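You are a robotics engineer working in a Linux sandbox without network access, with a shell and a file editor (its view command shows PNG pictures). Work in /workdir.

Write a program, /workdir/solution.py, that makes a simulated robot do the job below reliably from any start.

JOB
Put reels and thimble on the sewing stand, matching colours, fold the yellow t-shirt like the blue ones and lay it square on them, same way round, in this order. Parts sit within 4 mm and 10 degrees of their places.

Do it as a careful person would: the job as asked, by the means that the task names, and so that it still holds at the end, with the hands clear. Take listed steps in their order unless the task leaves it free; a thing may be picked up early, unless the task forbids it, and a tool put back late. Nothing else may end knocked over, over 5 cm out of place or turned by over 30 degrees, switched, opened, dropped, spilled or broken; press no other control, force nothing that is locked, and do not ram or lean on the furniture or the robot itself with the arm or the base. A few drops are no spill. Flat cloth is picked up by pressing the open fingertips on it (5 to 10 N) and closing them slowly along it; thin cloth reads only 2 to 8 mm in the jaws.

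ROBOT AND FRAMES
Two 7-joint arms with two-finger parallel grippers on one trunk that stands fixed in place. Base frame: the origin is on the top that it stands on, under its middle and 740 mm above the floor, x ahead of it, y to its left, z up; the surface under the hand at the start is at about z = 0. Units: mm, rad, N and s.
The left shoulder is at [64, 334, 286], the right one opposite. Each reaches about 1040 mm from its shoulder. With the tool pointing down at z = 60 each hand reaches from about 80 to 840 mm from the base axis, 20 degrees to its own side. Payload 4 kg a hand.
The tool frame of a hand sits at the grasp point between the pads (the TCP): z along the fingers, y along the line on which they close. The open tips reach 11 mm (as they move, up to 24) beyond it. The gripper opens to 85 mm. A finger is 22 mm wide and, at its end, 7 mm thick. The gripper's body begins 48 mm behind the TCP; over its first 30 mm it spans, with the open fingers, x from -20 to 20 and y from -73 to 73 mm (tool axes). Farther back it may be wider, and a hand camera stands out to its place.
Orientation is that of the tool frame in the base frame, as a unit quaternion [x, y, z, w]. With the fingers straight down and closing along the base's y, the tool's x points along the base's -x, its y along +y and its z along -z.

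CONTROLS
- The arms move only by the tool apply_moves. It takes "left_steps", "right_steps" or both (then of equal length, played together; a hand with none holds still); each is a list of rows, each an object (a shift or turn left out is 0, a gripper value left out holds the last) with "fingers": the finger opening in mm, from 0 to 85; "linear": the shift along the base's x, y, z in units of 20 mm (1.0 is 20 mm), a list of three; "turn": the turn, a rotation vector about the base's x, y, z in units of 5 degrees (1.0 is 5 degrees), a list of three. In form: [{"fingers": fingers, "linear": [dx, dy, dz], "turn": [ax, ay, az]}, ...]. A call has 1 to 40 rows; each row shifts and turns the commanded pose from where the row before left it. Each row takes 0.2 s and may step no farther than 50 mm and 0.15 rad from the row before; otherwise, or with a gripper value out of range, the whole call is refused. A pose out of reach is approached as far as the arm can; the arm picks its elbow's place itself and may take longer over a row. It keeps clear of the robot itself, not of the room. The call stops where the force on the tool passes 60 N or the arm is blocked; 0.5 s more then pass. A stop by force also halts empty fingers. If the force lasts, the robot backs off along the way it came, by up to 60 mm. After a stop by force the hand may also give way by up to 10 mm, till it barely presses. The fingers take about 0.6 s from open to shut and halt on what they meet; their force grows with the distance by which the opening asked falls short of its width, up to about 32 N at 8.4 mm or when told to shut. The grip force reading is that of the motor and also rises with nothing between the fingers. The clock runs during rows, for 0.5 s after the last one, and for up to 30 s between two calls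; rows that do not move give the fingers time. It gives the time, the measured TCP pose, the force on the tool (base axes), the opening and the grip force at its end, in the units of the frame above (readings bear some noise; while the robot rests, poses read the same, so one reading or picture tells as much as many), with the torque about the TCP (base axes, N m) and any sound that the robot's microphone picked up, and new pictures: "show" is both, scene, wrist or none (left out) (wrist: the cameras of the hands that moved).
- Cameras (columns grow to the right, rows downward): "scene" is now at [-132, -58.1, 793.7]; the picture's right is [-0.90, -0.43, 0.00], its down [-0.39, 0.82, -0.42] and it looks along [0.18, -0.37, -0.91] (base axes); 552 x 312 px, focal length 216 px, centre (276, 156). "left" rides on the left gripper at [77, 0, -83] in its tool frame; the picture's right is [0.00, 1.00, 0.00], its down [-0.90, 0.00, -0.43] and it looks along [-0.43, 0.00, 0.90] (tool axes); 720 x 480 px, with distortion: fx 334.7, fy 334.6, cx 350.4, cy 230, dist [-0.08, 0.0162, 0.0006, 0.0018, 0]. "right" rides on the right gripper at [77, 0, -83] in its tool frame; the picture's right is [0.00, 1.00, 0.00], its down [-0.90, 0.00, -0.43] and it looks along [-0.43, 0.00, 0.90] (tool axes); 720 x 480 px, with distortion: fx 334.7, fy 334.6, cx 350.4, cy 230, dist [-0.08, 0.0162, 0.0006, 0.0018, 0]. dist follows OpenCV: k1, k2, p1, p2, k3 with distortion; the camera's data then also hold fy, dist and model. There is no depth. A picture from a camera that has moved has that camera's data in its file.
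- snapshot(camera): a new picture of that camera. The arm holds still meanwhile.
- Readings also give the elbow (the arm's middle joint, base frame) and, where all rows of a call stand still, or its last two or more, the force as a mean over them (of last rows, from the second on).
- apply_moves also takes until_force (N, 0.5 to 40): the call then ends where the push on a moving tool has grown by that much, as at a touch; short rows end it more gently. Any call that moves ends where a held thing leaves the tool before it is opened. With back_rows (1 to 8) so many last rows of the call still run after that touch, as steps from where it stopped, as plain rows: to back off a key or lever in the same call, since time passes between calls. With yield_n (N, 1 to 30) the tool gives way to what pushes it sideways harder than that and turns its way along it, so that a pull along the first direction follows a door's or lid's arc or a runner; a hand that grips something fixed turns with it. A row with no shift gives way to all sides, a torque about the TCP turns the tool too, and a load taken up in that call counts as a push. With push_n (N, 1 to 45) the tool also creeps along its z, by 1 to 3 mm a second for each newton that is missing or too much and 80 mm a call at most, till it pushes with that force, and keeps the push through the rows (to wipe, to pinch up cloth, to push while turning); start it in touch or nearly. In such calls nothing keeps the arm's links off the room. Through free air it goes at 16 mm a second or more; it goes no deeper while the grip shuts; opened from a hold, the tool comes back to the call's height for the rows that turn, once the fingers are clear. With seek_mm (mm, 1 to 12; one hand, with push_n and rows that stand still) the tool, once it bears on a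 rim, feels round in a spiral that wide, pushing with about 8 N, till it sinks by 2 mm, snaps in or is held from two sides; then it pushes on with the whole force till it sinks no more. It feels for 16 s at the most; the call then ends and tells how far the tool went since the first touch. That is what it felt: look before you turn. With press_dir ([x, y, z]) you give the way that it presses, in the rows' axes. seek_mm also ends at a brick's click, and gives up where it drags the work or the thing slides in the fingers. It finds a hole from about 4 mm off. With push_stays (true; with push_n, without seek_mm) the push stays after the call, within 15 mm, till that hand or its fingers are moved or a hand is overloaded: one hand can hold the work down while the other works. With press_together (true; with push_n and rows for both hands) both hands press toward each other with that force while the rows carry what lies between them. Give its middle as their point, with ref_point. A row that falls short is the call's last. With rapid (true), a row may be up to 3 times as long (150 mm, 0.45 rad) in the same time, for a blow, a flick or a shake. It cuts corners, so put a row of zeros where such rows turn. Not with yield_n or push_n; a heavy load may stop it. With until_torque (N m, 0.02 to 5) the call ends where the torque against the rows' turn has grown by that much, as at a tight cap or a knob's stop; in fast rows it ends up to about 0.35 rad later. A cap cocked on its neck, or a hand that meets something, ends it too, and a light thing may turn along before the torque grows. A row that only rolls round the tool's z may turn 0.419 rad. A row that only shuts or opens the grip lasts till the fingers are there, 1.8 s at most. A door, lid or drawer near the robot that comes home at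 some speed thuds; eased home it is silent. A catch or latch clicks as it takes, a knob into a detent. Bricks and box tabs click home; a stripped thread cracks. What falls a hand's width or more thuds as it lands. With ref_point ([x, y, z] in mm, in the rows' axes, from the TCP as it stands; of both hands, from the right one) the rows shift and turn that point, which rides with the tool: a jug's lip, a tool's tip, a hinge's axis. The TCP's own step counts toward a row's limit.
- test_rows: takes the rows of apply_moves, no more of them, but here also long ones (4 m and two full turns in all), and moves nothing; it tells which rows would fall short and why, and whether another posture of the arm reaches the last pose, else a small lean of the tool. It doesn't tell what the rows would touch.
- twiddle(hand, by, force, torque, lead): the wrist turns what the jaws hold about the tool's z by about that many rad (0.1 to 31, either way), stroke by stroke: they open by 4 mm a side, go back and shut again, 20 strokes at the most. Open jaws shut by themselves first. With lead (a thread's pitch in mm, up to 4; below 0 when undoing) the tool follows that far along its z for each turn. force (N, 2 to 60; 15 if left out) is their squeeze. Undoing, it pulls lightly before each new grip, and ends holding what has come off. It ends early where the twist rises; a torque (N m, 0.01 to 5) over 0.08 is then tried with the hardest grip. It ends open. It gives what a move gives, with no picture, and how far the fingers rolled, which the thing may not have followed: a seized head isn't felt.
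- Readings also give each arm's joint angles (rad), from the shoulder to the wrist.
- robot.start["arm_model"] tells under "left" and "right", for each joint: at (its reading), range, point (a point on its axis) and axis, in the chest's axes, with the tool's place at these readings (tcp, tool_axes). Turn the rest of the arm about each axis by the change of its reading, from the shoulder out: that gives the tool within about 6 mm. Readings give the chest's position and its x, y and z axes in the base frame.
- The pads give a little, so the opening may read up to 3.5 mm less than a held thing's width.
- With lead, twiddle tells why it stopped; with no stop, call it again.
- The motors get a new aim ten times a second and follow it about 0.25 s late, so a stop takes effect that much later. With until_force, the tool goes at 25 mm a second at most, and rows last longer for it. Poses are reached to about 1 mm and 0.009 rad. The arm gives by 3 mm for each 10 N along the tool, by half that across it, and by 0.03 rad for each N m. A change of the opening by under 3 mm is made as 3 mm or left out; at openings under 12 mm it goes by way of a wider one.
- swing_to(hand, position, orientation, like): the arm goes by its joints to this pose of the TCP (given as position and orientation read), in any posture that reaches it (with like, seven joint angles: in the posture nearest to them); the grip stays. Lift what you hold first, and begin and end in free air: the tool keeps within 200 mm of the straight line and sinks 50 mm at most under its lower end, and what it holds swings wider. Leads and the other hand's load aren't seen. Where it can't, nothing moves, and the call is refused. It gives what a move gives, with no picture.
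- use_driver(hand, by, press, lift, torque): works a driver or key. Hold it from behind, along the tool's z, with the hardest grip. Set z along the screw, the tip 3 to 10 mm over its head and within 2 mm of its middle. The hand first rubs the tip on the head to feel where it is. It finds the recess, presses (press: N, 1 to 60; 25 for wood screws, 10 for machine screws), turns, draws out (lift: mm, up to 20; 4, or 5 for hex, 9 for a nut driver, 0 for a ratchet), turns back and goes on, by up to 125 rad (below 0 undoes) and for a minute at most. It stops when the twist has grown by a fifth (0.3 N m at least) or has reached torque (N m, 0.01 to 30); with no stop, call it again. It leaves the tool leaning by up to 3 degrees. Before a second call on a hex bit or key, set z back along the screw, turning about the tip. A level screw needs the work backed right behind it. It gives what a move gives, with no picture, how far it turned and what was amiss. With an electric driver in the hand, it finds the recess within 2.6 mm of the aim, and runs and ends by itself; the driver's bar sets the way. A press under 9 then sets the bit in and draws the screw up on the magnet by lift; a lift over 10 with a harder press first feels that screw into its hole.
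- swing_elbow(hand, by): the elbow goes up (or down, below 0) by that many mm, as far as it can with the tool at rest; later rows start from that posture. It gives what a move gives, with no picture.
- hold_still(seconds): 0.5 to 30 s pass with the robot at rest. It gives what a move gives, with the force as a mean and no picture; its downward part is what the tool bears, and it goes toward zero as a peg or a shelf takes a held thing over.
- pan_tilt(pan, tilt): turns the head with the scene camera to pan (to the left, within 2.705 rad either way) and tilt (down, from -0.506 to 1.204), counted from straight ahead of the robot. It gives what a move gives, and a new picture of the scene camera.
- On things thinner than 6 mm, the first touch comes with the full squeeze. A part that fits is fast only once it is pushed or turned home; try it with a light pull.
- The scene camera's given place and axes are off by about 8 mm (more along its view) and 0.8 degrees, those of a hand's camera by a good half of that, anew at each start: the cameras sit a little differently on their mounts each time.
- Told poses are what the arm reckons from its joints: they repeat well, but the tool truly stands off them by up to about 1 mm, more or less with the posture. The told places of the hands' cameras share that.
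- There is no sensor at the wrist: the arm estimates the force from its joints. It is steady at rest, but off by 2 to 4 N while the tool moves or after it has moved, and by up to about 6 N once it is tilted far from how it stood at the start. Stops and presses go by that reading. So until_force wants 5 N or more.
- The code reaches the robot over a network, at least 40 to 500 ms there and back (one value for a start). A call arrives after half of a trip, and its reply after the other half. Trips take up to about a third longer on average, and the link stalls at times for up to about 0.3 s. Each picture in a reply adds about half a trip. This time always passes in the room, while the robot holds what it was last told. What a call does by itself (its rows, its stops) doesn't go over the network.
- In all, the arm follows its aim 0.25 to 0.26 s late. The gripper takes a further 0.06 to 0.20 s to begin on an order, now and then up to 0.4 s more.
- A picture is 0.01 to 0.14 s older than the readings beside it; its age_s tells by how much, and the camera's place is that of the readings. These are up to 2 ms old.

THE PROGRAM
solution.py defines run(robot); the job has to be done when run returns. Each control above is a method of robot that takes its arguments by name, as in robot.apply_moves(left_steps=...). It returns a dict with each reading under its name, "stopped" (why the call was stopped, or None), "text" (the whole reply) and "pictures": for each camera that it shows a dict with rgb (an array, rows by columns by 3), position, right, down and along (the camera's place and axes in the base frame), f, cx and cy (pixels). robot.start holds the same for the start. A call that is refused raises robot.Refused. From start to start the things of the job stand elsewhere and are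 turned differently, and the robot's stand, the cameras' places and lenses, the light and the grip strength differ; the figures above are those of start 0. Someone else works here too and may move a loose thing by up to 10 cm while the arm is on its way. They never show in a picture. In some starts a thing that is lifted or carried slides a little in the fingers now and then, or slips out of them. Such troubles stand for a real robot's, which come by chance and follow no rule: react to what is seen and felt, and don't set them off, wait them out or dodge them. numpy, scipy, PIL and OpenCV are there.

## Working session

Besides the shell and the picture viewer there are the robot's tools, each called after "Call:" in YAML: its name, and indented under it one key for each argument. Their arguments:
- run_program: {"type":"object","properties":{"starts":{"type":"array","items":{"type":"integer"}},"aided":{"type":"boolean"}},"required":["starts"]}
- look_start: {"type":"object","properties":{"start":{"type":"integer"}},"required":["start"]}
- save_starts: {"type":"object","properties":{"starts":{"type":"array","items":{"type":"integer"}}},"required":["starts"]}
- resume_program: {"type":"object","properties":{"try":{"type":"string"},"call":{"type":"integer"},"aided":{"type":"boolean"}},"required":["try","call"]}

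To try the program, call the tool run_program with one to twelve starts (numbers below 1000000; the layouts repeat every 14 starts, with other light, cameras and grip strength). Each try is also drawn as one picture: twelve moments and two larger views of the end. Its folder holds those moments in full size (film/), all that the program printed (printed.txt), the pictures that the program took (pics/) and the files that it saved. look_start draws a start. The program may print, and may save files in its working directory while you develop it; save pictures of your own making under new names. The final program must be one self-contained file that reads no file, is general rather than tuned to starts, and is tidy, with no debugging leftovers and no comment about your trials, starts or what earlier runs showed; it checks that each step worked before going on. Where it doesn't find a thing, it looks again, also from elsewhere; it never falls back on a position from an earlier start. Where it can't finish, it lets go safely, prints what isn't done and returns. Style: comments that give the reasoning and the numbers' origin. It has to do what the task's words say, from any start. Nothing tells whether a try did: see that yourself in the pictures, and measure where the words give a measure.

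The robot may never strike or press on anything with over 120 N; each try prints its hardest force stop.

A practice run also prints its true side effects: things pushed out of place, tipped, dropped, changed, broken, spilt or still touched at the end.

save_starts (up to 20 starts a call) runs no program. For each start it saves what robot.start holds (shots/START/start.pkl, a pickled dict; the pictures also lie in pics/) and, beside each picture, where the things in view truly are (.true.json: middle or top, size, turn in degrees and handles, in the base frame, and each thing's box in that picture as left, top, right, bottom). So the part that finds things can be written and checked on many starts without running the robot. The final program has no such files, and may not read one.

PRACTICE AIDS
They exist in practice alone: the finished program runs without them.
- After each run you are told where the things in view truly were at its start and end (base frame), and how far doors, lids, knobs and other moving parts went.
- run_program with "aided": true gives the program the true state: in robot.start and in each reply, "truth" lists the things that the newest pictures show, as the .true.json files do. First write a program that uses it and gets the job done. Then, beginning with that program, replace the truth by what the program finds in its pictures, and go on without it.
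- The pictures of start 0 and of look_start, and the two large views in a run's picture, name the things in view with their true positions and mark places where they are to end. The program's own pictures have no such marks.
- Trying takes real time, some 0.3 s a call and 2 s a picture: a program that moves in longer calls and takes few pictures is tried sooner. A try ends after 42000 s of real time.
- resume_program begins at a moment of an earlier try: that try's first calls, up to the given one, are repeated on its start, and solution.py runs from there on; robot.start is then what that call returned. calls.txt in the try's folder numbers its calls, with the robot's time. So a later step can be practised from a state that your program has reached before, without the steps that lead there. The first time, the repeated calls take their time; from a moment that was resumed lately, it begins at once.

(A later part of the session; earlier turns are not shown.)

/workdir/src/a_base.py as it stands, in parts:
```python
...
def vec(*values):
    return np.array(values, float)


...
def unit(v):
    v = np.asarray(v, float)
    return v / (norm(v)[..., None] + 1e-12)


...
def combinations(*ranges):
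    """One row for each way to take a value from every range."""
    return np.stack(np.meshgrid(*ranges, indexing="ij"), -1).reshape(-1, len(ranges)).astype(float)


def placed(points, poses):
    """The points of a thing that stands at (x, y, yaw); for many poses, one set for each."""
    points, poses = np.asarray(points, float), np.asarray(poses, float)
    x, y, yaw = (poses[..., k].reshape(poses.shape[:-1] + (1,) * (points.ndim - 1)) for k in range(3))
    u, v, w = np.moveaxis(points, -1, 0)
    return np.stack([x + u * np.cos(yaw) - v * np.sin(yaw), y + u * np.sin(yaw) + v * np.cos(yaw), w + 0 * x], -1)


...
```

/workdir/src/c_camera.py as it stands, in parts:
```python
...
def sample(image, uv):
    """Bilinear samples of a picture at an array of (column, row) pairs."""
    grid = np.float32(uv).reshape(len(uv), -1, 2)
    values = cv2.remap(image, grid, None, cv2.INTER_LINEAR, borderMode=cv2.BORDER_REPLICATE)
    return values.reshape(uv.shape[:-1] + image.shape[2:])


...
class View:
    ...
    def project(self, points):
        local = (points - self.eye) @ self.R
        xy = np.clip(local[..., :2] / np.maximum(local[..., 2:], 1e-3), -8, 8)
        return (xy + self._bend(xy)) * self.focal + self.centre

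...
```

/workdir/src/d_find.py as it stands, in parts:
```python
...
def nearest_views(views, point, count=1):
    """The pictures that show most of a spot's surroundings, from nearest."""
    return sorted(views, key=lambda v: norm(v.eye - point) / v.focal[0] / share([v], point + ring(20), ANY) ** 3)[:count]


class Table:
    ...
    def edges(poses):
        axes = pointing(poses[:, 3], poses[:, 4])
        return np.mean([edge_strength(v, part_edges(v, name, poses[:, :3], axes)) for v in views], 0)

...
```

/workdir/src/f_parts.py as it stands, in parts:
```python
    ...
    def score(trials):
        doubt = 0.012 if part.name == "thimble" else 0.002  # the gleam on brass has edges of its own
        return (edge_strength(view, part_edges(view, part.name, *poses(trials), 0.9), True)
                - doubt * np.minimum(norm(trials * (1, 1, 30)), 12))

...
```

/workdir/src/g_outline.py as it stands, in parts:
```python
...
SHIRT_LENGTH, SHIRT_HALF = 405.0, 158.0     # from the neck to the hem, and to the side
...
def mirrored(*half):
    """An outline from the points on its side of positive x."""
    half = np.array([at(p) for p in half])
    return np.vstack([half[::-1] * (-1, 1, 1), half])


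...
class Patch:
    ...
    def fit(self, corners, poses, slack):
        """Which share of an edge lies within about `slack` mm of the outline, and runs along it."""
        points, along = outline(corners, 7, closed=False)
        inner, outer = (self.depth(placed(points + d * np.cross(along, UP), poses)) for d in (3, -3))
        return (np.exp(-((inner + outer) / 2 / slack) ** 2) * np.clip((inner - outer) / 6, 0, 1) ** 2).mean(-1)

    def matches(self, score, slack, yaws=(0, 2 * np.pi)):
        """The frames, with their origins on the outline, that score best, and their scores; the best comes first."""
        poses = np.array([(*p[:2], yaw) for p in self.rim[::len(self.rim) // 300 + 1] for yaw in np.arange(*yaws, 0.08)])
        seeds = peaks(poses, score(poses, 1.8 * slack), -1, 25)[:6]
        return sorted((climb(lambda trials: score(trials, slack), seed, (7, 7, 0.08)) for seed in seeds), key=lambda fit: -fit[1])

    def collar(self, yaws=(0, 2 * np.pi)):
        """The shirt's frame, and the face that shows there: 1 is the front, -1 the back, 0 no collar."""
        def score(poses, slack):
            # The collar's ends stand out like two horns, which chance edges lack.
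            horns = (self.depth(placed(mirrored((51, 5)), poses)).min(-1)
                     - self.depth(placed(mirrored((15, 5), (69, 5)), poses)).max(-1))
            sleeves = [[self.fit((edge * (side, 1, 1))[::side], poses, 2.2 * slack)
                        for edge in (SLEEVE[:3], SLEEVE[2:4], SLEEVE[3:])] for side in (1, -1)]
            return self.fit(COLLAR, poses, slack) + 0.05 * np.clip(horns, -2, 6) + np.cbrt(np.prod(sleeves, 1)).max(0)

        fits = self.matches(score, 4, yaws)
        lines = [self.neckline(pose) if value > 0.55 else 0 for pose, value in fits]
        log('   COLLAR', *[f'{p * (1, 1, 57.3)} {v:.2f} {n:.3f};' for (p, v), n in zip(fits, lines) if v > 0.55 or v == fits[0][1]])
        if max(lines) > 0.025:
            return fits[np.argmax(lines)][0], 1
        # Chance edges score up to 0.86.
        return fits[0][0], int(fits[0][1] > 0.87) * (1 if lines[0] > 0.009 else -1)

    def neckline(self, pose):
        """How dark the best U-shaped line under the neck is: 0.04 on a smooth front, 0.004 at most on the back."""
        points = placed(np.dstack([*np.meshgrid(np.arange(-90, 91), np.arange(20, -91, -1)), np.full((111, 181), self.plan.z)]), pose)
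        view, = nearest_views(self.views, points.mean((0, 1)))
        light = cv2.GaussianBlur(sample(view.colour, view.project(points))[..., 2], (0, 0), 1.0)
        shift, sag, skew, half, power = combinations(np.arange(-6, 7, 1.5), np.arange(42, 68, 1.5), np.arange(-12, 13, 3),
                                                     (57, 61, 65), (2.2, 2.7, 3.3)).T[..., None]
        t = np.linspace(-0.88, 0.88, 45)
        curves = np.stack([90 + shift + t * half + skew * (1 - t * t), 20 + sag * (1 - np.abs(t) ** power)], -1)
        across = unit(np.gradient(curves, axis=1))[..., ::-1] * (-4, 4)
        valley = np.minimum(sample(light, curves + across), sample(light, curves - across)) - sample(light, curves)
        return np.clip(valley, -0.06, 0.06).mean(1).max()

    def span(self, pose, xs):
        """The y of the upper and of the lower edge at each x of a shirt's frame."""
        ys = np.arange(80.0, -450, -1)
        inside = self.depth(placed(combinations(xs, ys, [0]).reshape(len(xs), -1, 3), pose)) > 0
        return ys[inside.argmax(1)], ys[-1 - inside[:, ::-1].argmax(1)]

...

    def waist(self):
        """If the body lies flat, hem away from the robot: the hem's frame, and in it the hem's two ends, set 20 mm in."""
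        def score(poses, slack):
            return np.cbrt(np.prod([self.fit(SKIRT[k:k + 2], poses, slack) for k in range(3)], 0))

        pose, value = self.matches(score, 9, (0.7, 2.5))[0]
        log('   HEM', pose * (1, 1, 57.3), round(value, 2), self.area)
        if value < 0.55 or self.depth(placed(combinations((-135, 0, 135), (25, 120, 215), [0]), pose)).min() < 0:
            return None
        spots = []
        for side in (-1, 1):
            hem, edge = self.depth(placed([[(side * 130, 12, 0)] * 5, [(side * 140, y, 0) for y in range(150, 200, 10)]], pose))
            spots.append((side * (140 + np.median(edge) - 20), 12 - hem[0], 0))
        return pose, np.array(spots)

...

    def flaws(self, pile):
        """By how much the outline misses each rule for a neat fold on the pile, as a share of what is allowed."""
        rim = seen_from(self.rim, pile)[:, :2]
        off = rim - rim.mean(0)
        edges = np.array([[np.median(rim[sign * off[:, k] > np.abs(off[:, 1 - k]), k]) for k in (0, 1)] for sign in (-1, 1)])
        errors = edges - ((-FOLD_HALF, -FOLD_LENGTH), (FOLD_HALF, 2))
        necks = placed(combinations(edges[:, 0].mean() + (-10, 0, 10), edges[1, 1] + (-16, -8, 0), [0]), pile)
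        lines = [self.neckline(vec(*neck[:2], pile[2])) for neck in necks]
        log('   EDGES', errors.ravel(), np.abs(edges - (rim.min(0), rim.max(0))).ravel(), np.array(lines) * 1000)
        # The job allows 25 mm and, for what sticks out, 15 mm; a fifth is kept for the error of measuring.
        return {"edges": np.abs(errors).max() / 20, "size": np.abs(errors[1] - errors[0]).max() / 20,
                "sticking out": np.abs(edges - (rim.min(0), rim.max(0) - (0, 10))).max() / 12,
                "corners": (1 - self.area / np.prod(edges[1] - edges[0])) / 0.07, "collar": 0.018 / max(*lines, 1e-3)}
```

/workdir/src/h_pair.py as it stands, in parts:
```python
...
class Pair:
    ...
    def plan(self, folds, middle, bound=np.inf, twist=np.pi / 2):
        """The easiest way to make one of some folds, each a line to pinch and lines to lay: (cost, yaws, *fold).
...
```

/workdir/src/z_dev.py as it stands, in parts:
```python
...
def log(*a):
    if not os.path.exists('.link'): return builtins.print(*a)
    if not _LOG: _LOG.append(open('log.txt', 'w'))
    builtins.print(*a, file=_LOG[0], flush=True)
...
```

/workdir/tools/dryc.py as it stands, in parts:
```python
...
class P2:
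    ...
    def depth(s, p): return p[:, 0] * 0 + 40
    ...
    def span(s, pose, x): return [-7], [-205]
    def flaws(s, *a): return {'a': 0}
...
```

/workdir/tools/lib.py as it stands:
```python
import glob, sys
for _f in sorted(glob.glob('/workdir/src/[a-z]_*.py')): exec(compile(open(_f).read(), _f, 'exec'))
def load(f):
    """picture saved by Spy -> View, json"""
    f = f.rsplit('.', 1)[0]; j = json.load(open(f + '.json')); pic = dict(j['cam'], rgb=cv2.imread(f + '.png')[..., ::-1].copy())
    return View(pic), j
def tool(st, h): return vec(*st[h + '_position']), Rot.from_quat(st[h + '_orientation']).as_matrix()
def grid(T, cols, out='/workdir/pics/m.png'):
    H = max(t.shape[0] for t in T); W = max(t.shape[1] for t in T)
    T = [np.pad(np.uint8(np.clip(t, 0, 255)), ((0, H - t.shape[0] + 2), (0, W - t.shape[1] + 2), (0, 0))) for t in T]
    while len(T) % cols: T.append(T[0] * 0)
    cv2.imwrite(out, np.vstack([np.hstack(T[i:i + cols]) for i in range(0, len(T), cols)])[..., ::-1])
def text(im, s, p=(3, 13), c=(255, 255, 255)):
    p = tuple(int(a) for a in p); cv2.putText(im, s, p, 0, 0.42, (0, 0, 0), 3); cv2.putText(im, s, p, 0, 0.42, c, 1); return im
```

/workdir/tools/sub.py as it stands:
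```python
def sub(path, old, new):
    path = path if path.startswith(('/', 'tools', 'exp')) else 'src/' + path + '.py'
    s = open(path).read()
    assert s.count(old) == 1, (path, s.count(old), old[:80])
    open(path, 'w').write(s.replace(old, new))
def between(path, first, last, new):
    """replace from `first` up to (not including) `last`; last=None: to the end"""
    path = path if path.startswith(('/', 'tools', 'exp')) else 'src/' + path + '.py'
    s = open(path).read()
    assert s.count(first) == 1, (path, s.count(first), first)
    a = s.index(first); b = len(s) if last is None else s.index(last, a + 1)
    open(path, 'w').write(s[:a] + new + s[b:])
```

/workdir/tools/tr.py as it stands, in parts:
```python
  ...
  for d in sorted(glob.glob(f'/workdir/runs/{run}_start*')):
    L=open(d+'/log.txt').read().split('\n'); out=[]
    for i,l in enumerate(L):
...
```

```bash
cd /workdir && grep "held thing left" runs/0{18,19,20,21,22}_start*/log.txt | grep -v TROUBLE | sed -E 's/runs\///; s/\/log.txt//; s/ F\[[^]]*\]//g; s/ q\[[^]]*\]//g; s/the held thing left the tool//' | cut -c1-150; echo; sed -n '/held thing/,$p' runs/022_start38/log.txt | grep -v " pic " | sed -E 's/ F\[[^]]*\]//g' | cut -c1-200 | head -32
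```

```text
018_start6:#63 pick 3 t135 +1.4 r2 r:[423,-656,109] w9.6 stopped in row 3 (right hand):  
019_start0:#65 seat 10 t145 +1.4 r2 r:[249,-525,111] w8.4 stopped in row 4 (right hand):  
019_start5:#133 lay 9 t558 +1.6 r21 l:[190,202,257] w2.9 r:[182,-63,258] w0.6 stopped in row 5 (right hand):  
019_start5:#205 lay 15 t794 +4.0 r39 l:[146,182,253] w0.0 r:[134,-92,255] w2.6 stopped in row 14 (left hand):  
019_start6:#28 seat 7 t69 +1.8 r2 r:[313,-693,109] w16.4 stopped in row 5 (right hand):  
020_start26:#40 pick 3 t94 +1.3 r1 r:[403,-805,111] w17.9 stopped in row 3 (right hand):  
020_start6:#16 seat 7 t46 +2.0 r2 r:[270,-659,109] w18.0 stopped in row 7 (right hand):  
020_start9:#90 pinch 12 t223 +3.9 r52 r:[248,-438,36] w0.0 stopped in row 12 (right hand):  
021_start14:#158 trail 15 t448 +3.9 r52 l:[282,-280,349] w0.0 r:[310,-525,257] w5.3 stopped in row 15 (left hand):  
021_start18:#26 pick 3 t59 +1.3 r1 r:[429,-780,112] w18.3 stopped in row 3 (right hand):  
021_start37:#17 seat 7 t45 +2.2 r2 r:[152,-592,112] w18.0 stopped in row 7 (right hand):  
021_start40:#40 seat 6 t95 +1.8 r1 r:[263,-711,111] w18.2 stopped in row 5 (right hand):  
021_start50:#63 seat 10 t132 +2.1 r2 r:[165,-637,110] w9.6 stopped in row 7 (right hand):  
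022_start19:#61 seat 10 t135 +3.3 r3 l:[232,-186,137] w19.2 stopped in row 8 (left hand):  ['heard: thud']
022_start25:#39 pick 3 t90 +1.5 r2 r:[343,-648,112] w18.4 stopped in row 3 (right hand):  
022_start37:#65 seat 9 t140 +2.1 r3 r:[224,-560,111] w8.8 stopped in row 7 (right hand):  
022_start38:#81 seat 6 t231 +1.8 r2 l:[87,-146,110] w8.4 stopped in row 4 (left hand):  
022_start38:#102 set_down 10 t303 +2.8 r4 l:[177,-81,93] w8.8 stopped in row 9 (left hand):  
022_start50:#72 seat 10 t174 +2.4 r3 r:[78,-671,109] w9.6 stopped in row 10 (right hand):  

#81 seat 6 t231 +1.8 r2 l:[87,-146,110] w8.4 q[1.4,0.6,-0.1,1.7,0.1,0.8,-0.2] stopped in row 4 (left hand): the held thing left the tool 
#82 let_go 2 t233 +1.9 r2 l:[86,-146,110] w13.2 q[1.4,0.6,-0.1,1.7,0.1,0.8,-0.2]  
#83 let_go 2 t234 +1.4 r1 l:[86,-146,140] w13.2 q[1.4,0.6,-0.1,1.6,0.1,0.9,-0.2]  
   TROUBLE stopped in row 4 (left hand): the held thing left the tool; the commanded pose is now the measured one
#84 make_way 13 t239 +4.7 r3 l:[490,196,381] w13.2 q[0.5,0.3,0.4,1.2,-0.1,1.6,0.1]  
#85 look_from 23 t246 +6.8 r6 r:[-98,-162,164] w85.2 q[2.4,0.3,-0.3,2.2,0.3,1.1,-2.8]  
#86 look_from 6 t250 +3.7 r4 r:[-58,-146,148] w85.2 q[2.4,0.5,-0.2,2.1,0.4,1.2,-2.9]  
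#87 look_from 14 t255 +5.8 r6 r:[111,-61,166] w85.2 q[0.9,0.4,-0.6,2.0,0.2,1.1,-0.4]  
#88 look_from 10 t262 +6.7 r6 r:[337,36,180] w85.2 q[0.8,0.7,-0.2,1.4,0.0,1.4,-0.9]  
#89 look_from 10 t265 +2.9 r3 r:[168,-144,115] w85.2 q[0.7,0.4,0.0,2.3,-0.3,0.8,-1.7]  
#90 look_from 12 t270 +5.0 r4 r:[320,51,153] w85.2 q[0.8,0.7,-0.3,1.3,0.2,1.4,-0.8]  
#91 look_from 12 t273 +3.4 r4 r:[99,-58,113] w85.2 q[1.0,0.6,-0.7,2.1,0.5,1.0,-0.2]  
#92 raise_elbow:swing_elbow 0 t277 +3.5 r3 r:[99,-58,113] w85.2 q[1.3,0.5,-0.3,2.1,0.3,0.9,0.1]  ['right hand out of reach, approached as far as the arm can: row 1']
#93 make_way 8 t280 +2.8 r3 r:[304,-217,247] w85.2 q[0.6,0.2,0.0,1.9,0.1,1.4,0.3]  
#94 make_way 8 t282 +2.7 r3 r:[509,-376,381] w85.2 q[0.2,0.3,0.4,1.2,-0.1,1.6,0.1]  
#95 look_from 14 t287 +4.7 r5 l:[124,-131,73] w33.2 q[1.3,1.1,-0.1,1.0,-0.1,1.7,-0.1]  
#96 pick 1 t289 +1.5 r2 l:[125,-135,74] w33.2 q[1.3,1.1,-0.1,1.0,-0.1,1.7,-0.1]  
#97 pick 9 t291 +2.8 r2 l:[125,-135,28] w33.2 q[1.3,1.2,-0.1,1.0,-0.1,1.6,-0.1]  
#98 pick 1 t293 +1.7 r2 l:[125,-135,28] w19.2 q[1.3,1.2,-0.1,1.0,-0.1,1.6,-0.1]  
#99 pick 3 t295 +1.8 r3 l:[124,-135,113] w19.2 q[1.3,1.0,-0.1,1.0,-0.1,1.8,-0.1]  
#100 set_down 10 t298 +3.3 r5 l:[152,-101,115] w19.2 q[0.8,0.8,-0.5,1.6,-0.1,1.1,1.1]  
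#101 raise_elbow:swing_elbow 0 t300 +1.9 r3 l:[152,-101,115] w19.2 q[1.0,0.8,-0.1,1.6,-0.4,1.2,1.4]  ['left hand out of reach, approached as far as the arm can: row 1']
#102 set_down 10 t303 +2.8 r4 l:[177,-81,93] w8.8 q[0.6,1.1,-0.5,1.4,-0.3,1.3,2.4] stopped in row 9 (left hand): the held thing left the tool 
#103 let_go 2 t304 +1.6 r1 l:[177,-81,92] w14.0 q[0.6,1.1,-0.5,1.4,-0.3,1.3,2.4]  ['heard: thud, thud, thud, thud']
#104 let_go 2 t306 +1.4 r2 l:[178,-81,140] w14.0 q[0.6,1.0,-0.5,1.4,-0.3,1.4,2.3]  
   TROUBLE stopped in row 9 (left hand): the held thing left the tool; the commanded pose is now the measured one
#105 look_from 23 t313 +7.4 r8 r:[-98,-161,164] w85.2 q[2.4,0.3,-0.3,2.1,0.3,1.1,-2.8]  
#106 raise_elbow:swing_elbow 0 t316 +2.6 r2 l:[177,-81,140] w14.0 q[0.7,0.9,-0.3,1.4,-0.5,1.5,2.5]  ['left hand out of reach, approached as far as the arm can: row 1']
#107 make_way 12 t319 +3.4 r2 l:[340,64,266] w14.0 q[0.4,0.4,0.2,1.7,-0.6,1.4,1.5]  
#108 make_way 11 t322 +3.2 r3 l:[490,197,380] w14.0 q[0.6,0.3,0.5,1.2,-0.2,1.6,0.1]  
#109 look_from 16 t327 +4.8 r5 r:[216,-44,182] w85.2 q[0.9,0.3,-0.2,2.0,0.0,0.9,-0.3]  
#110 look_from 8 t330 +3.2 r3 r:[174,-40,181] w85.2 q[0.8,0.3,-0.5,2.0,0.2,1.0,0.4]  
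```

```bash
cd /workdir && grep COLLAR runs/022_start37/log.txt | tail -1; cat tools/pcache.py tools/plib.py tools/ptest.py; COLS=4 CELL=1.1 HALF=170,260 python3 tools/ortho.py 022 halve 37 44 174 25
```

```text
   COLLAR [ 493.8 -309.3  275.4] 0.67 -0.002; [ 285.8 -327.6   86.1] 0.63 0.007;
"""pcache.py runs... : cache the looks"""
import sys; A = sys.argv[1:]
exec(open('/workdir/tools/ortho.py').read().split("if __name__")[0])
for run in A:
    out = []
    for d in sorted(glob.glob(f'/workdir/runs/{run}_start*'), key=lambda d: int(d.split('start')[1])):
        for g in groups(d, ['spread', 'flatten', 'halve', 'after', 'drape']):
            V = [getview(r) for r in g[:2]]
            try: p = Patch(V, np.mean([v.ground(vec(350, 200)) for v in V], 0), YELLOW)
            except Trouble: continue
            t = g[-1][3]['truth'].get('yellow t-shirt')
            out.append(dict(name=f"{run[1:]}/{d.split('start')[1]} {g[0][2][:2]} #{g[0][3]['call']}", recs=[r[:4] for r in g[:2]], rim=p.rim, depths=p.depths, corner=p.plan.corner, area=p.area, truth=np.array(t['own_corners'] + [t['neck']]), brink=g[0][3].get('brink', 1e9)))
    pickle.dump(out, open(f'/tmp/looks{run}.pkl', 'wb')); print(run, len(out))
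exec(open('/workdir/tools/ortho.py').read().split("if __name__")[0])
_eyes = []
def load(*runs): return sum((pickle.load(open(f'/tmp/looks{r}.pkl', 'rb')) for r in runs), [])
def patch_of(L, views=True):
    p = Patch.__new__(Patch); p.rim, p.depths, p.area = L['rim'], L['depths'], L['area']; p.middle = (p.rim.min(0) + p.rim.max(0)) / 2
    p.plan = Plan.__new__(Plan); p.plan.cell, p.plan.z, p.plan.corner = 2.0, 4.0, L['corner']; p.plan.points = p.plan.world(np.mgrid[:400, :400].T)
    if views:
        if not _eyes: _eyes.append(replay(os.path.dirname(L['recs'][0][0]))[0][4])
        p.views = [getview((*r, _eyes[0])) for r in L['recs']]
    return p
"""ptest.py run tags starts... : what the Patch methods make of saved looks"""
import sys; A = sys.argv[1:]
exec(open('/workdir/tools/ortho.py').read().split("if __name__")[0]); T = []
_l = []; log = lambda *a: _l.append(' '.join(map(str, a)).strip())
cell = float(os.environ.get('CELL', 2.1)); half = vec(*eval(os.environ.get('HALF', '250,290')))
for s in A[2:]:
    for g in groups(f'/workdir/runs/{A[0]}_start{s}', A[1].split(',')):
        if os.environ.get("CALLS") and str(g[0][3]['call']) not in os.environ['CALLS'].split(','): continue
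        V = [getview(r) for r in g]; _l.clear(); t0 = time.time()
        try: p = Patch(V, np.mean([v.ground(vec(350, 200)) for v in V[:2]], 0), YELLOW, brink=g[0][3].get('brink', np.inf))
        except Trouble as e: print(s, e); continue
        pose, face = p.collar(); hv = p.halved(pose) if face > 0 else None; w = p.waist(); free = lambda P: P[:, 0] < g[0][3].get("brink", 1e9) - 28; cf = [c for c in (p.cuff(pose, sd, free) for sd in (-1, 1)) if c is not None]; hv = hv is not None and (hv, -p.span(hv, 0)[1])
        pl, im = picture(V, p.middle, half, cell); im = im[::-1].copy()
        px = lambda P: np.int32(pl.cells(np.asarray(P)) * (1, -1) + (0, len(im) - 1))
        if face: 
            cv2.polylines(im, [px(placed(COLLAR, pose))], False, (255, 0, 0) if face > 0 else (0, 0, 255))
            if not w and not hv:
                for c in cf: cv2.circle(im, tuple(px(c)), 3, (255, 0, 255), -1)
        if not face and not w: cv2.circle(im, tuple(px(p.sleeve(free))), 4, (0, 0, 255), -1)
        if w:
            cv2.polylines(im, [px(placed(SKIRT, w[0]))], False, (0, 255, 0))
            for c in placed(w[1], w[0]): cv2.circle(im, tuple(px(c)), 3, (0, 128, 0), -1)
        if hv: cv2.polylines(im, [px(placed([(-89, 0, 0), (-89, -hv[1], 0), (89, -hv[1], 0), (89, 0, 0)], hv[0]))], False, (0, 255, 255))
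        t = g[-1][3]['truth'].get('yellow t-shirt')
        if t:
            for k, c in zip('0123N', t['own_corners'] + [t['neck']]): text(im, k, px(vec(*c)) + (-4, 4), (255, 120, 255))
        print(s, g[0][3]['call'], face, *_l, round(time.time() - t0, 1)); T.append(text(im, f"{s} {g[0][2]} #{g[0][3]['call']} f{face} {p.area/1000:.0f}"))
grid(T, int(os.environ.get('COLS', 6)))
```

View /workdir/pics/m.png

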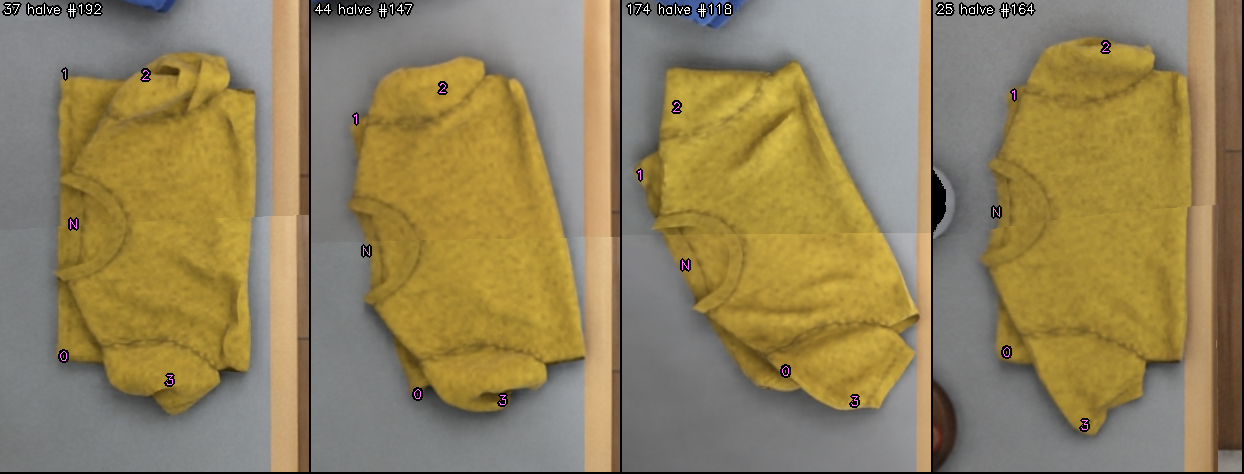

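```bash
cd /workdir && cat src/c_camera.py | sed -n 1,140p; ls -la /tmp/looks*
```

```text
# ---------------------------------------------------------------- cameras

# What a pixel shows, as bits so that a test can allow several; 0 is a hidden pixel.
GREY, DARK, WOOD, BROWN, RED, GREEN, BLUE, YELLOW = (1 << k for k in range(8))
ANY = 255


def kinds(colour):
    """Sorts colours by limits that lie midway between those of the things of the job."""
    red, green, light = np.moveaxis(colour, -1, 0)
    woody = (red > 0.09) & (red + green > 0.24)
    yellow = (green - 1.5 * red > 0.24) & (red > -0.05) & (green > 0.3)  # cloth and brass: less red than wood
    return np.uint8(np.select(
        [green < -0.22, red - green > 0.3, yellow, (red < -0.12) & (green > 0.02),
         woody & (light > -0.25), woody, light < -0.6],
        [BLUE, RED, YELLOW, GREEN, WOOD, BROWN, DARK], GREY))


def sample(image, uv):
    """Bilinear samples of a picture at an array of (column, row) pairs."""
    grid = np.float32(uv).reshape(len(uv), -1, 2)
    values = cv2.remap(image, grid, None, cv2.INTER_LINEAR, borderMode=cv2.BORDER_REPLICATE)
    return values.reshape(uv.shape[:-1] + image.shape[2:])


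def outline(corners, spacing, closed=True):
    """Evenly spread points along a polygon, and the direction of the edge at each."""
    corners = np.asarray(corners, float)
    points, directions = [], []
    for a, b in zip(corners, np.roll(corners, -1, 0) if closed else corners[1:]):
        count = max(int(round(norm(b - a) / spacing)), 1)
        points += [a + (b - a) * (k + 0.5) / count for k in range(count)]
        directions += [unit(b - a)] * count
    return np.array(points), np.array(directions)


class View:
    """A picture with its camera's pose and lens."""

    def __init__(self, picture):
        self.rgb = np.float32(picture["rgb"])
        self.eye = vec(*picture["position"])
        self.R = Rot.from_matrix(np.array([picture[k] for k in ("right", "down", "along")]).T).as_matrix()
        self.focal = vec(picture["f"], picture.get("fy", picture["f"]))
        self.centre = vec(picture["cx"], picture["cy"])
        self.dist = vec(*picture.get("dist", [0] * 5))
        # Colours are kept as log(R/G), log(G/B) and log brightness, each taken
        # against the picture's grey parts: that removes colour cast and exposure.
        logs = np.log(cv2.GaussianBlur(self.rgb, (0, 0), 0.8) + 4)
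        self.colour = np.dstack([logs[..., 0] - logs[..., 1], logs[..., 1] - logs[..., 2], logs.max(2)])
        some = self.colour[::4, ::4].reshape(-1, 3)
        grey = some[(np.abs(some[:, :2]).max(1) < 0.25) & (some[:, 2] > np.percentile(some[:, 2], 30))]
        self.colour -= np.median(grey, 0) if len(grey) > 200 else np.float32([0, 0, 4.9])
        self.kinds = np.pad(kinds(self.colour)[3:-3, 3:-3], 3)

    def corrected(self, fix):
        """The same picture from a camera that is shifted by fix[:3] and turned by fix[3:] in its own axes."""
        view = copy(self)
        view.eye = self.eye + self.R @ fix[:3]
        view.R = self.R @ Rot.from_rotvec(fix[3:]).as_matrix()
        return view

    def _bend(self, xy):
        k1, k2, p1, p2, k3 = self.dist
        x, y = xy[..., 0], xy[..., 1]
        r = np.minimum(x * x + y * y, 4)  # the polynomial only holds inside the picture
        radial = r * (k1 + r * (k2 + r * k3))
        return np.stack([x * radial + 2 * p1 * x * y + p2 * (r + 2 * x * x),
                         y * radial + 2 * p2 * x * y + p1 * (r + 2 * y * y)], -1)

    def project(self, points):
        local = (points - self.eye) @ self.R
        xy = np.clip(local[..., :2] / np.maximum(local[..., 2:], 1e-3), -8, 8)
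        return (xy + self._bend(xy)) * self.focal + self.centre

    def rays(self, uv):
        xy = bent = (np.asarray(uv, float) - self.centre) / self.focal
        for _ in range(6):
            xy = bent - self._bend(xy)
        return unit(np.concatenate([xy, np.ones_like(xy[..., :1])], -1) @ self.R.T)

    def ground(self, uv, z=0.0):
        """The points at height z that these pixels show."""
        rays = self.rays(uv)
        return self.eye + rays * (z - self.eye[2]) / np.minimum(rays[..., 2:], -0.05)

    def shows(self, uv):
        """The kind of each pixel."""
        height, width = self.kinds.shape
        return self.kinds[np.clip(np.int32(uv[..., 1] + 0.5), 0, height - 1),
                          np.clip(np.int32(uv[..., 0] + 0.5), 0, width - 1)]

    def cover(self, corners):
        """Hides what lies behind a convex thing."""
        ahead = corners[(corners - self.eye) @ self.R[:, 2] > 5]
        if len(ahead) > 2:
            cv2.fillConvexPoly(self.kinds, cv2.convexHull(np.int32(self.project(ahead))), 0)

    def hide(self, centres, radii):
        """Hides what lies behind a chain of balls."""
        depth = (centres - self.eye) @ self.R[:, 2]
        ring = np.array([toward(a) for a in np.arange(0, 6.2, 0.5)])
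        for k in range(len(centres) - 1):
            if depth[k:k + 2].min() > 40:
                rims = [c + r * ring @ tool_axes(c - self.eye, self.R[:, 0]).T
                        for c, r in zip(centres[k:k + 2], radii[k:k + 2])]
                self.cover(np.vstack(rims))


# A hand camera is off by about 4.5 mm and 0.45 degrees (data sheet).
MOUNT_ERROR = vec(4.5, 4.5, 6, 0.008, 0.008, 0.008)
# Edges of one wide-open finger in the tool frame, each running so that the lighter
# side is on the same hand.  The finger is 22 mm wide and 7 mm thick, stands
# 42.5 mm off the axis and ends 11 mm beyond the TCP; its corners are rounded by
# about 0.7 mm.  The first three edges frame its light flank beside 2 mm of rubber;
# the others are the rubber's outline.
PAD_EDGES = (((10.3, 49.8, -0.6), (10.3, 49.8, -24.6)), ((10.3, 49, -25.6), (10.3, 45, -25.6)),
             ((10.3, 44.55, -24.6), (10.3, 44.55, 7.4)),
             ((6.3, 42.5, 10.4), (-6.7, 42.5, 10.4)), ((-11, 42.7, 4.4), (-11, 42.7, -24.6)))


def mount_fix(view, light, tcp, R):
    """How a hand camera truly sits, from where the dark pads are in `light`, its mean log picture."""
    share = np.linspace(0, 1, 10)[:, None]
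    edges = np.array([vec(*a) + share * (vec(*b) - a) for a, b in PAD_EDGES])
    pads = [tcp + (edges * (1, side, 1)) @ R.T for side in (1, -1)]

    def refine(fix):
        for span, step in ((42, 1.0), (4, 0.25), (1.5, 0.125)):
            shifts = np.mgrid[-span:span + step:step, -span:span + step:step].reshape(2, -1).T[:, None]
            found, total = [], 0
            for side, pad in zip((1, -1), pads):
                uv = view.corrected(fix).project(pad)
                outward = (side * unit(np.gradient(uv, axis=1))[..., ::-1] * (-1, 1)).reshape(-1, 2)
                spots = uv.reshape(-1, 2) + shifts
                contrast = sample(light, spots + 1.2 * outward) - sample(light, spots - 1.2 * outward)
                scores = (contrast / np.sqrt(np.abs(contrast) + 0.05)).sum(1)
                found.append(spots[scores.argmax()].mean(0))
-rw-r--r-- 1 agent agent 64845645 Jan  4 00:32 /tmp/looks019.pkl
-rw-r--r-- 1 agent agent 51596217 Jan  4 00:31 /tmp/looks020.pkl
```

```bash
cd /workdir && cat > /tmp/e.py <<'E'
exec(open('/workdir/tools/sub.py').read())
between('g_outline', '    def neckline(self, pose):', '    def span(self', '''    def neckline(self, pose, play=6):
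        """How dark the best U-shaped line under the neck is (0.04 on a smooth front, 0.004 at most on the back),
        and the x of its middle, which is looked for within `play` mm."""
        points = placed(np.dstack([*np.meshgrid(np.arange(-100, 101), np.arange(20, -91, -1)), np.full((111, 201), self.plan.z)]), pose)
        view, = nearest_views(self.views, points.mean((0, 1)))
        light = cv2.GaussianBlur(sample(view.colour, view.project(points))[..., 2], (0, 0), 1.0)
        sag, skew, half, power = combinations(np.arange(42, 68, 1.5), np.arange(-12, 13, 3), (57, 61, 65), (2.2, 2.7, 3.3)).T[..., None]
        t = np.linspace(-0.88, 0.88, 45)
        curves = np.stack([100 + t * half + skew * (1 - t * t), 20 + sag * (1 - np.abs(t) ** power)], -1)
        across = unit(np.gradient(curves, axis=1))[..., ::-1] * (-4, 4)

        def darkness(lines):
            valley = np.minimum(sample(light, lines + across), sample(light, lines - across)) - sample(light, lines)
            return np.clip(valley, -0.06, 0.06).mean(1).max()

        return max((darkness(curves + (x, 0)), x) for x in np.arange(-play, play + 1, 1.5))

''')
sub('g_outline', 'self.neckline(pose) if value', 'self.neckline(pose)[0] if value')
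between('g_outline', '    def waist(self):', '    def flaws(self', '''    def far_end(self, length):
        """The frame of the body's end that faces away from the robot, from so much of both sides, and its score."""
        edge = -mirrored((SHIRT_HALF, 0), (SHIRT_HALF, -length))
        return self.matches(lambda *trial: np.cbrt(np.prod([self.fit(edge[k:k + 2], *trial) for k in range(3)], 0)), 9, (0.7, 2.5))[0]

    def waist(self):
        """If the body lies flat: the hem's frame, and in it the hem's two ends, set 20 mm in."""
        pose, value = self.far_end(180)
        log('   HEM', pose * (1, 1, 57.3), round(value, 2), self.area)
        if value < 0.55 or self.depth(placed(combinations((-115, 0, 115), (25, 120, 215, 260), [0]), pose)).min() < 0:
            return None
        spots = []
        for side in (-1, 1):
            hem, edge = self.depth(placed([[(side * 130, 12, 0)] * 5, [(side * 140, y, 0) for y in range(150, 200, 10)]], pose))
            spots.append((side * (140 + np.median(edge) - 20), 12 - hem[0], 0))
        return pose, np.array(spots)

    def halved(self):
        """The shirt's frame, if it lies front up with a straight fold at the right length from the neck."""
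        xs, (pose, value) = np.arange(-120, 121, 10), self.far_end(30)
        slope, offset = np.polyfit(xs, self.span(pose, xs)[1], 1)
        pose = vec(*placed((0, offset, 0), pose)[:2], pose[2] + slope)
        tops, fold = self.span(pose, xs)
        length = tops[np.abs(xs) < 25].min()
        if np.abs(fold).max() > 10 or not 190 < length < 219:
            log('   HALVED', round(value, 2), length, np.abs(fold).max())
            return None
        # The hem may peep out a little beyond the neck.
        darkness, x = max(self.neckline(vec(*placed((0, length - peep, 0), pose)[:2], pose[2]), 24) for peep in (0, 8))
        log('   HALVED', round(value, 2), length, np.abs(fold).max(), round(darkness, 3), x)
        return vec(*placed((x, length, 0), pose)[:2], pose[2]) if darkness > 0.018 else None

''')
sub('g_outline', "ys = np.arange(80.0, -450, -1)", "ys = np.arange(450.0, -450, -1)")
between('g_outline', '        necks = placed(', "        log('   EDGES'", '''        necks = placed(combinations([edges[:, 0].mean()], edges[1, 1] + (-16, -8, 0), [0]), pile)
        lines = [self.neckline(vec(*neck[:2], pile[2]), 15)[0] for neck in necks]
''')
E
cat tools/sub.py; python3 /tmp/e.py; (python3 tools/pcache.py 021 & python3 tools/pcache.py 022; wait)
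```

```text
def sub(path, old, new):
    path = path if path.startswith(('/', 'tools', 'exp')) else 'src/' + path + '.py'
    s = open(path).read()
    assert s.count(old) == 1, (path, s.count(old), old[:80])
    open(path, 'w').write(s.replace(old, new))
def between(path, first, last, new):
    """replace from `first` up to (not including) `last`; last=None: to the end"""
    path = path if path.startswith(('/', 'tools', 'exp')) else 'src/' + path + '.py'
    s = open(path).read()
    assert s.count(first) == 1, (path, s.count(first), first)
    a = s.index(first); b = len(s) if last is None else s.index(last, a + 1)
    open(path, 'w').write(s[:a] + new + s[b:])
022 41
021 87
```

```bash
cd /workdir && wc -l src/*.py && cat src/g_outline.py
```

```text
   108 src/a_base.py
   387 src/b_motion.py
   233 src/c_camera.py
   288 src/d_find.py
   112 src/e_scene.py
   271 src/f_parts.py
   158 src/g_outline.py
   160 src/h_pair.py
   333 src/i_shirt.py
    20 src/y_run.py
    53 src/z_dev.py
  2123 total


# ---------------------------------------------------------------- seeing the shirts

# A shirt's frame has its origin at the back of the neck, x across and y toward the collar.
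# All sizes are measured in pictures.  Outlines run clockwise.
SHIRT_LENGTH, SHIRT_HALF = 405.0, 158.0     # from the neck to the hem, and to the side
FOLD_LENGTH, FOLD_HALF = 201.0, 89.0        # the same for a folded blue shirt


def mirrored(*half):
    """An outline from the points on its side of positive x."""
    half = np.array([at(p) for p in half])
    return np.vstack([half[::-1] * (-1, 1, 1), half])


COLLAR = mirrored((0.5, 1), (30, 4), (52, 11), (62, 2), (FOLD_HALF, -10))
FOLDED = np.vstack([COLLAR, -mirrored((FOLD_HALF, FOLD_LENGTH), (FOLD_HALF, 25))])
SLEEVE = np.array([at(p) for p in ((FOLD_HALF, -10), (150, -37), (252, -96), (202, -176), (165, -169), (167, -240))])
SKIRT = -mirrored((SHIRT_HALF, 0), (SHIRT_HALF, -180))      # counted from the middle of the hem


class Patch:
    """The largest piece of cloth of one colour, as it looks from above."""

    def __init__(self, views, middle, kind, z=4.0, brink=np.inf):
        self.views, self.plan = views, Plan(views, middle, 400, z=z, brink=brink)
        mask = self.plan.patch(self.plan.kinds & kind > 0)
        self.area = mask.sum() * self.plan.cell ** 2
        if self.area < 4000:
            raise Trouble("a shirt is not to be seen")
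        cells = np.where(mask, ndimage.distance_transform_edt(mask) - 0.5, 0.5 - ndimage.distance_transform_edt(~mask))
        self.depths = np.float32(cells * self.plan.cell)
        self.rim = self.plan.contour(mask)
        self.middle = (self.rim.min(0) + self.rim.max(0)) / 2

    def depth(self, points):
        """How far inside the outline points are."""
        return sample(self.depths, self.plan.cells(points))

    def inner(self, depth):
        return self.plan.points[self.depths > depth]

    def fit(self, corners, poses, slack):
        """Which share of an edge lies within about `slack` mm of the outline, and runs along it."""
        points, along = outline(corners, 7, closed=False)
        inner, outer = (self.depth(placed(points + d * np.cross(along, UP), poses)) for d in (3, -3))
        return (np.exp(-((inner + outer) / 2 / slack) ** 2) * np.clip((inner - outer) / 6, 0, 1) ** 2).mean(-1)

    def matches(self, score, slack, yaws=(0, 2 * np.pi)):
        """The frames, with their origins on the outline, that score best, and their scores; the best comes first."""
        poses = np.array([(*p[:2], yaw) for p in self.rim[::len(self.rim) // 300 + 1] for yaw in np.arange(*yaws, 0.08)])
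        seeds = peaks(poses, score(poses, 1.8 * slack), -1, 25)[:6]
        return sorted((climb(lambda trials: score(trials, slack), seed, (7, 7, 0.08)) for seed in seeds), key=lambda fit: -fit[1])

    def collar(self, yaws=(0, 2 * np.pi)):
        """The shirt's frame, and the face that shows there: 1 is the front, -1 the back, 0 no collar."""
        def score(poses, slack):
            # The collar's ends stand out like two horns, which chance edges lack.
            horns = (self.depth(placed(mirrored((51, 5)), poses)).min(-1)
                     - self.depth(placed(mirrored((15, 5), (69, 5)), poses)).max(-1))
            sleeves = [[self.fit((edge * (side, 1, 1))[::side], poses, 2.2 * slack)
                        for edge in (SLEEVE[:3], SLEEVE[2:4], SLEEVE[3:])] for side in (1, -1)]
            return self.fit(COLLAR, poses, slack) + 0.05 * np.clip(horns, -2, 6) + np.cbrt(np.prod(sleeves, 1)).max(0)

        fits = self.matches(score, 4, yaws)
        lines = [self.neckline(pose)[0] if value > 0.55 else 0 for pose, value in fits]
        log('   COLLAR', *[f'{p * (1, 1, 57.3)} {v:.2f} {n:.3f};' for (p, v), n in zip(fits, lines) if v > 0.55 or v == fits[0][1]])
        if max(lines) > 0.025:
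            return fits[np.argmax(lines)][0], 1
        # Chance edges score up to 0.86.
        return fits[0][0], int(fits[0][1] > 0.87) * (1 if lines[0] > 0.009 else -1)

    def neckline(self, pose, play=6):
        """How dark the best U-shaped line under the neck is (0.04 on a smooth front, 0.004 at most on the back),
        and the x of its middle, which is looked for within `play` mm."""
        points = placed(np.dstack([*np.meshgrid(np.arange(-100, 101), np.arange(20, -91, -1)), np.full((111, 201), self.plan.z)]), pose)
        view, = nearest_views(self.views, points.mean((0, 1)))
        light = cv2.GaussianBlur(sample(view.colour, view.project(points))[..., 2], (0, 0), 1.0)
        sag, skew, half, power = combinations(np.arange(42, 68, 1.5), np.arange(-12, 13, 3), (57, 61, 65), (2.2, 2.7, 3.3)).T[..., None]
        t = np.linspace(-0.88, 0.88, 45)
        curves = np.stack([100 + t * half + skew * (1 - t * t), 20 + sag * (1 - np.abs(t) ** power)], -1)
        across = unit(np.gradient(curves, axis=1))[..., ::-1] * (-4, 4)

        def darkness(lines):
            valley = np.minimum(sample(light, lines + across), sample(light, lines - across)) - sample(light, lines)
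            return np.clip(valley, -0.06, 0.06).mean(1).max()

        return max((darkness(curves + (x, 0)), x) for x in np.arange(-play, play + 1, 1.5))

    def span(self, pose, xs):
        """The y of the upper and of the lower edge at each x of a shirt's frame."""
        ys = np.arange(450.0, -450, -1)
        inside = self.depth(placed(combinations(xs, ys, [0]).reshape(len(xs), -1, 3), pose)) > 0
        return ys[inside.argmax(1)], ys[-1 - inside[:, ::-1].argmax(1)]

    def cuff(self, pose, out, free):
        """The free point next to a sleeve's upper edge at x = out, or None if there is none beyond the shoulder."""
        points = self.inner(8)
        points = points[(self.depth(points) < 11) & free(points)]
        x, y, _ = seen_from(points, pose).T
        ways = np.where((x * np.sign(out) > 135) & (y > -190), np.hypot(x - out, y + 60), np.inf)
        return at(points[ways.argmin()]) if np.isfinite(ways).any() else None

    def sleeve(self, free):
        """A guess at a sleeve.  Laid down by its diagonal, the shirt runs to a point at the hem, while at
        the other end a sleeve sticks out away from the robot."""
        rim, points = self.rim[::4], self.inner(8)
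        first, last = rim[list(np.unravel_index(norm(rim[:, None] - rim).argmax(), (len(rim),) * 2))]
        along = (points - (first + last) / 2) @ unit(last - first)
        along *= np.sign(along[np.abs(along) > norm(last - first) / 2 - 110].sum() + 1e-9)
        return at(points[np.argmax(along + 0.8 * points[:, 0] + 1000 * free(points))])

    def far_end(self, length):
        """The frame of the body's end that faces away from the robot, from so much of both sides, and its score."""
        edge = -mirrored((SHIRT_HALF, 0), (SHIRT_HALF, -length))
        return self.matches(lambda *trial: np.cbrt(np.prod([self.fit(edge[k:k + 2], *trial) for k in range(3)], 0)), 9, (0.7, 2.5))[0]

    def waist(self):
        """If the body lies flat: the hem's frame, and in it the hem's two ends, set 20 mm in."""
        pose, value = self.far_end(180)
        log('   HEM', pose * (1, 1, 57.3), round(value, 2), self.area)
        if value < 0.55 or self.depth(placed(combinations((-115, 0, 115), (25, 120, 215, 260), [0]), pose)).min() < 0:
            return None
        spots = []
        for side in (-1, 1):
            hem, edge = self.depth(placed([[(side * 130, 12, 0)] * 5, [(side * 140, y, 0) for y in range(150, 200, 10)]], pose))
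            spots.append((side * (140 + np.median(edge) - 20), 12 - hem[0], 0))
        return pose, np.array(spots)

    def halved(self):
        """The shirt's frame, if it lies front up with a straight fold at the right length from the neck."""
        xs, (pose, value) = np.arange(-120, 121, 10), self.far_end(30)
        slope, offset = np.polyfit(xs, self.span(pose, xs)[1], 1)
        pose = vec(*placed((0, offset, 0), pose)[:2], pose[2] + slope)
        tops, fold = self.span(pose, xs)
        length = tops[np.abs(xs) < 25].min()
        if np.abs(fold).max() > 10 or not 190 < length < 219:
            log('   HALVED', round(value, 2), length, np.abs(fold).max())
            return None
        # The hem may peep out a little beyond the neck.
        darkness, x = max(self.neckline(vec(*placed((0, length - peep, 0), pose)[:2], pose[2]), 24) for peep in (0, 8))
        log('   HALVED', round(value, 2), length, np.abs(fold).max(), round(darkness, 3), x)
        return vec(*placed((x, length, 0), pose)[:2], pose[2]) if darkness > 0.018 else None

    def flaws(self, pile):
        """By how much the outline misses each rule for a neat fold on the pile, as a share of what is allowed."""
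        rim = seen_from(self.rim, pile)[:, :2]
        off = rim - rim.mean(0)
        edges = np.array([[np.median(rim[sign * off[:, k] > np.abs(off[:, 1 - k]), k]) for k in (0, 1)] for sign in (-1, 1)])
        errors = edges - ((-FOLD_HALF, -FOLD_LENGTH), (FOLD_HALF, 2))
        necks = placed(combinations([edges[:, 0].mean()], edges[1, 1] + (-16, -8, 0), [0]), pile)
        lines = [self.neckline(vec(*neck[:2], pile[2]), 15)[0] for neck in necks]
        log('   EDGES', errors.ravel(), np.abs(edges - (rim.min(0), rim.max(0))).ravel(), np.array(lines) * 1000)
        # The job allows 25 mm and, for what sticks out, 15 mm; a fifth is kept for the error of measuring.
        return {"edges": np.abs(errors).max() / 20, "size": np.abs(errors[1] - errors[0]).max() / 20,
                "sticking out": np.abs(edges - (rim.min(0), rim.max(0) - (0, 10))).max() / 12,
                "corners": (1 - self.area / np.prod(edges[1] - edges[0])) / 0.07, "collar": 0.018 / max(*lines, 1e-3)}
```

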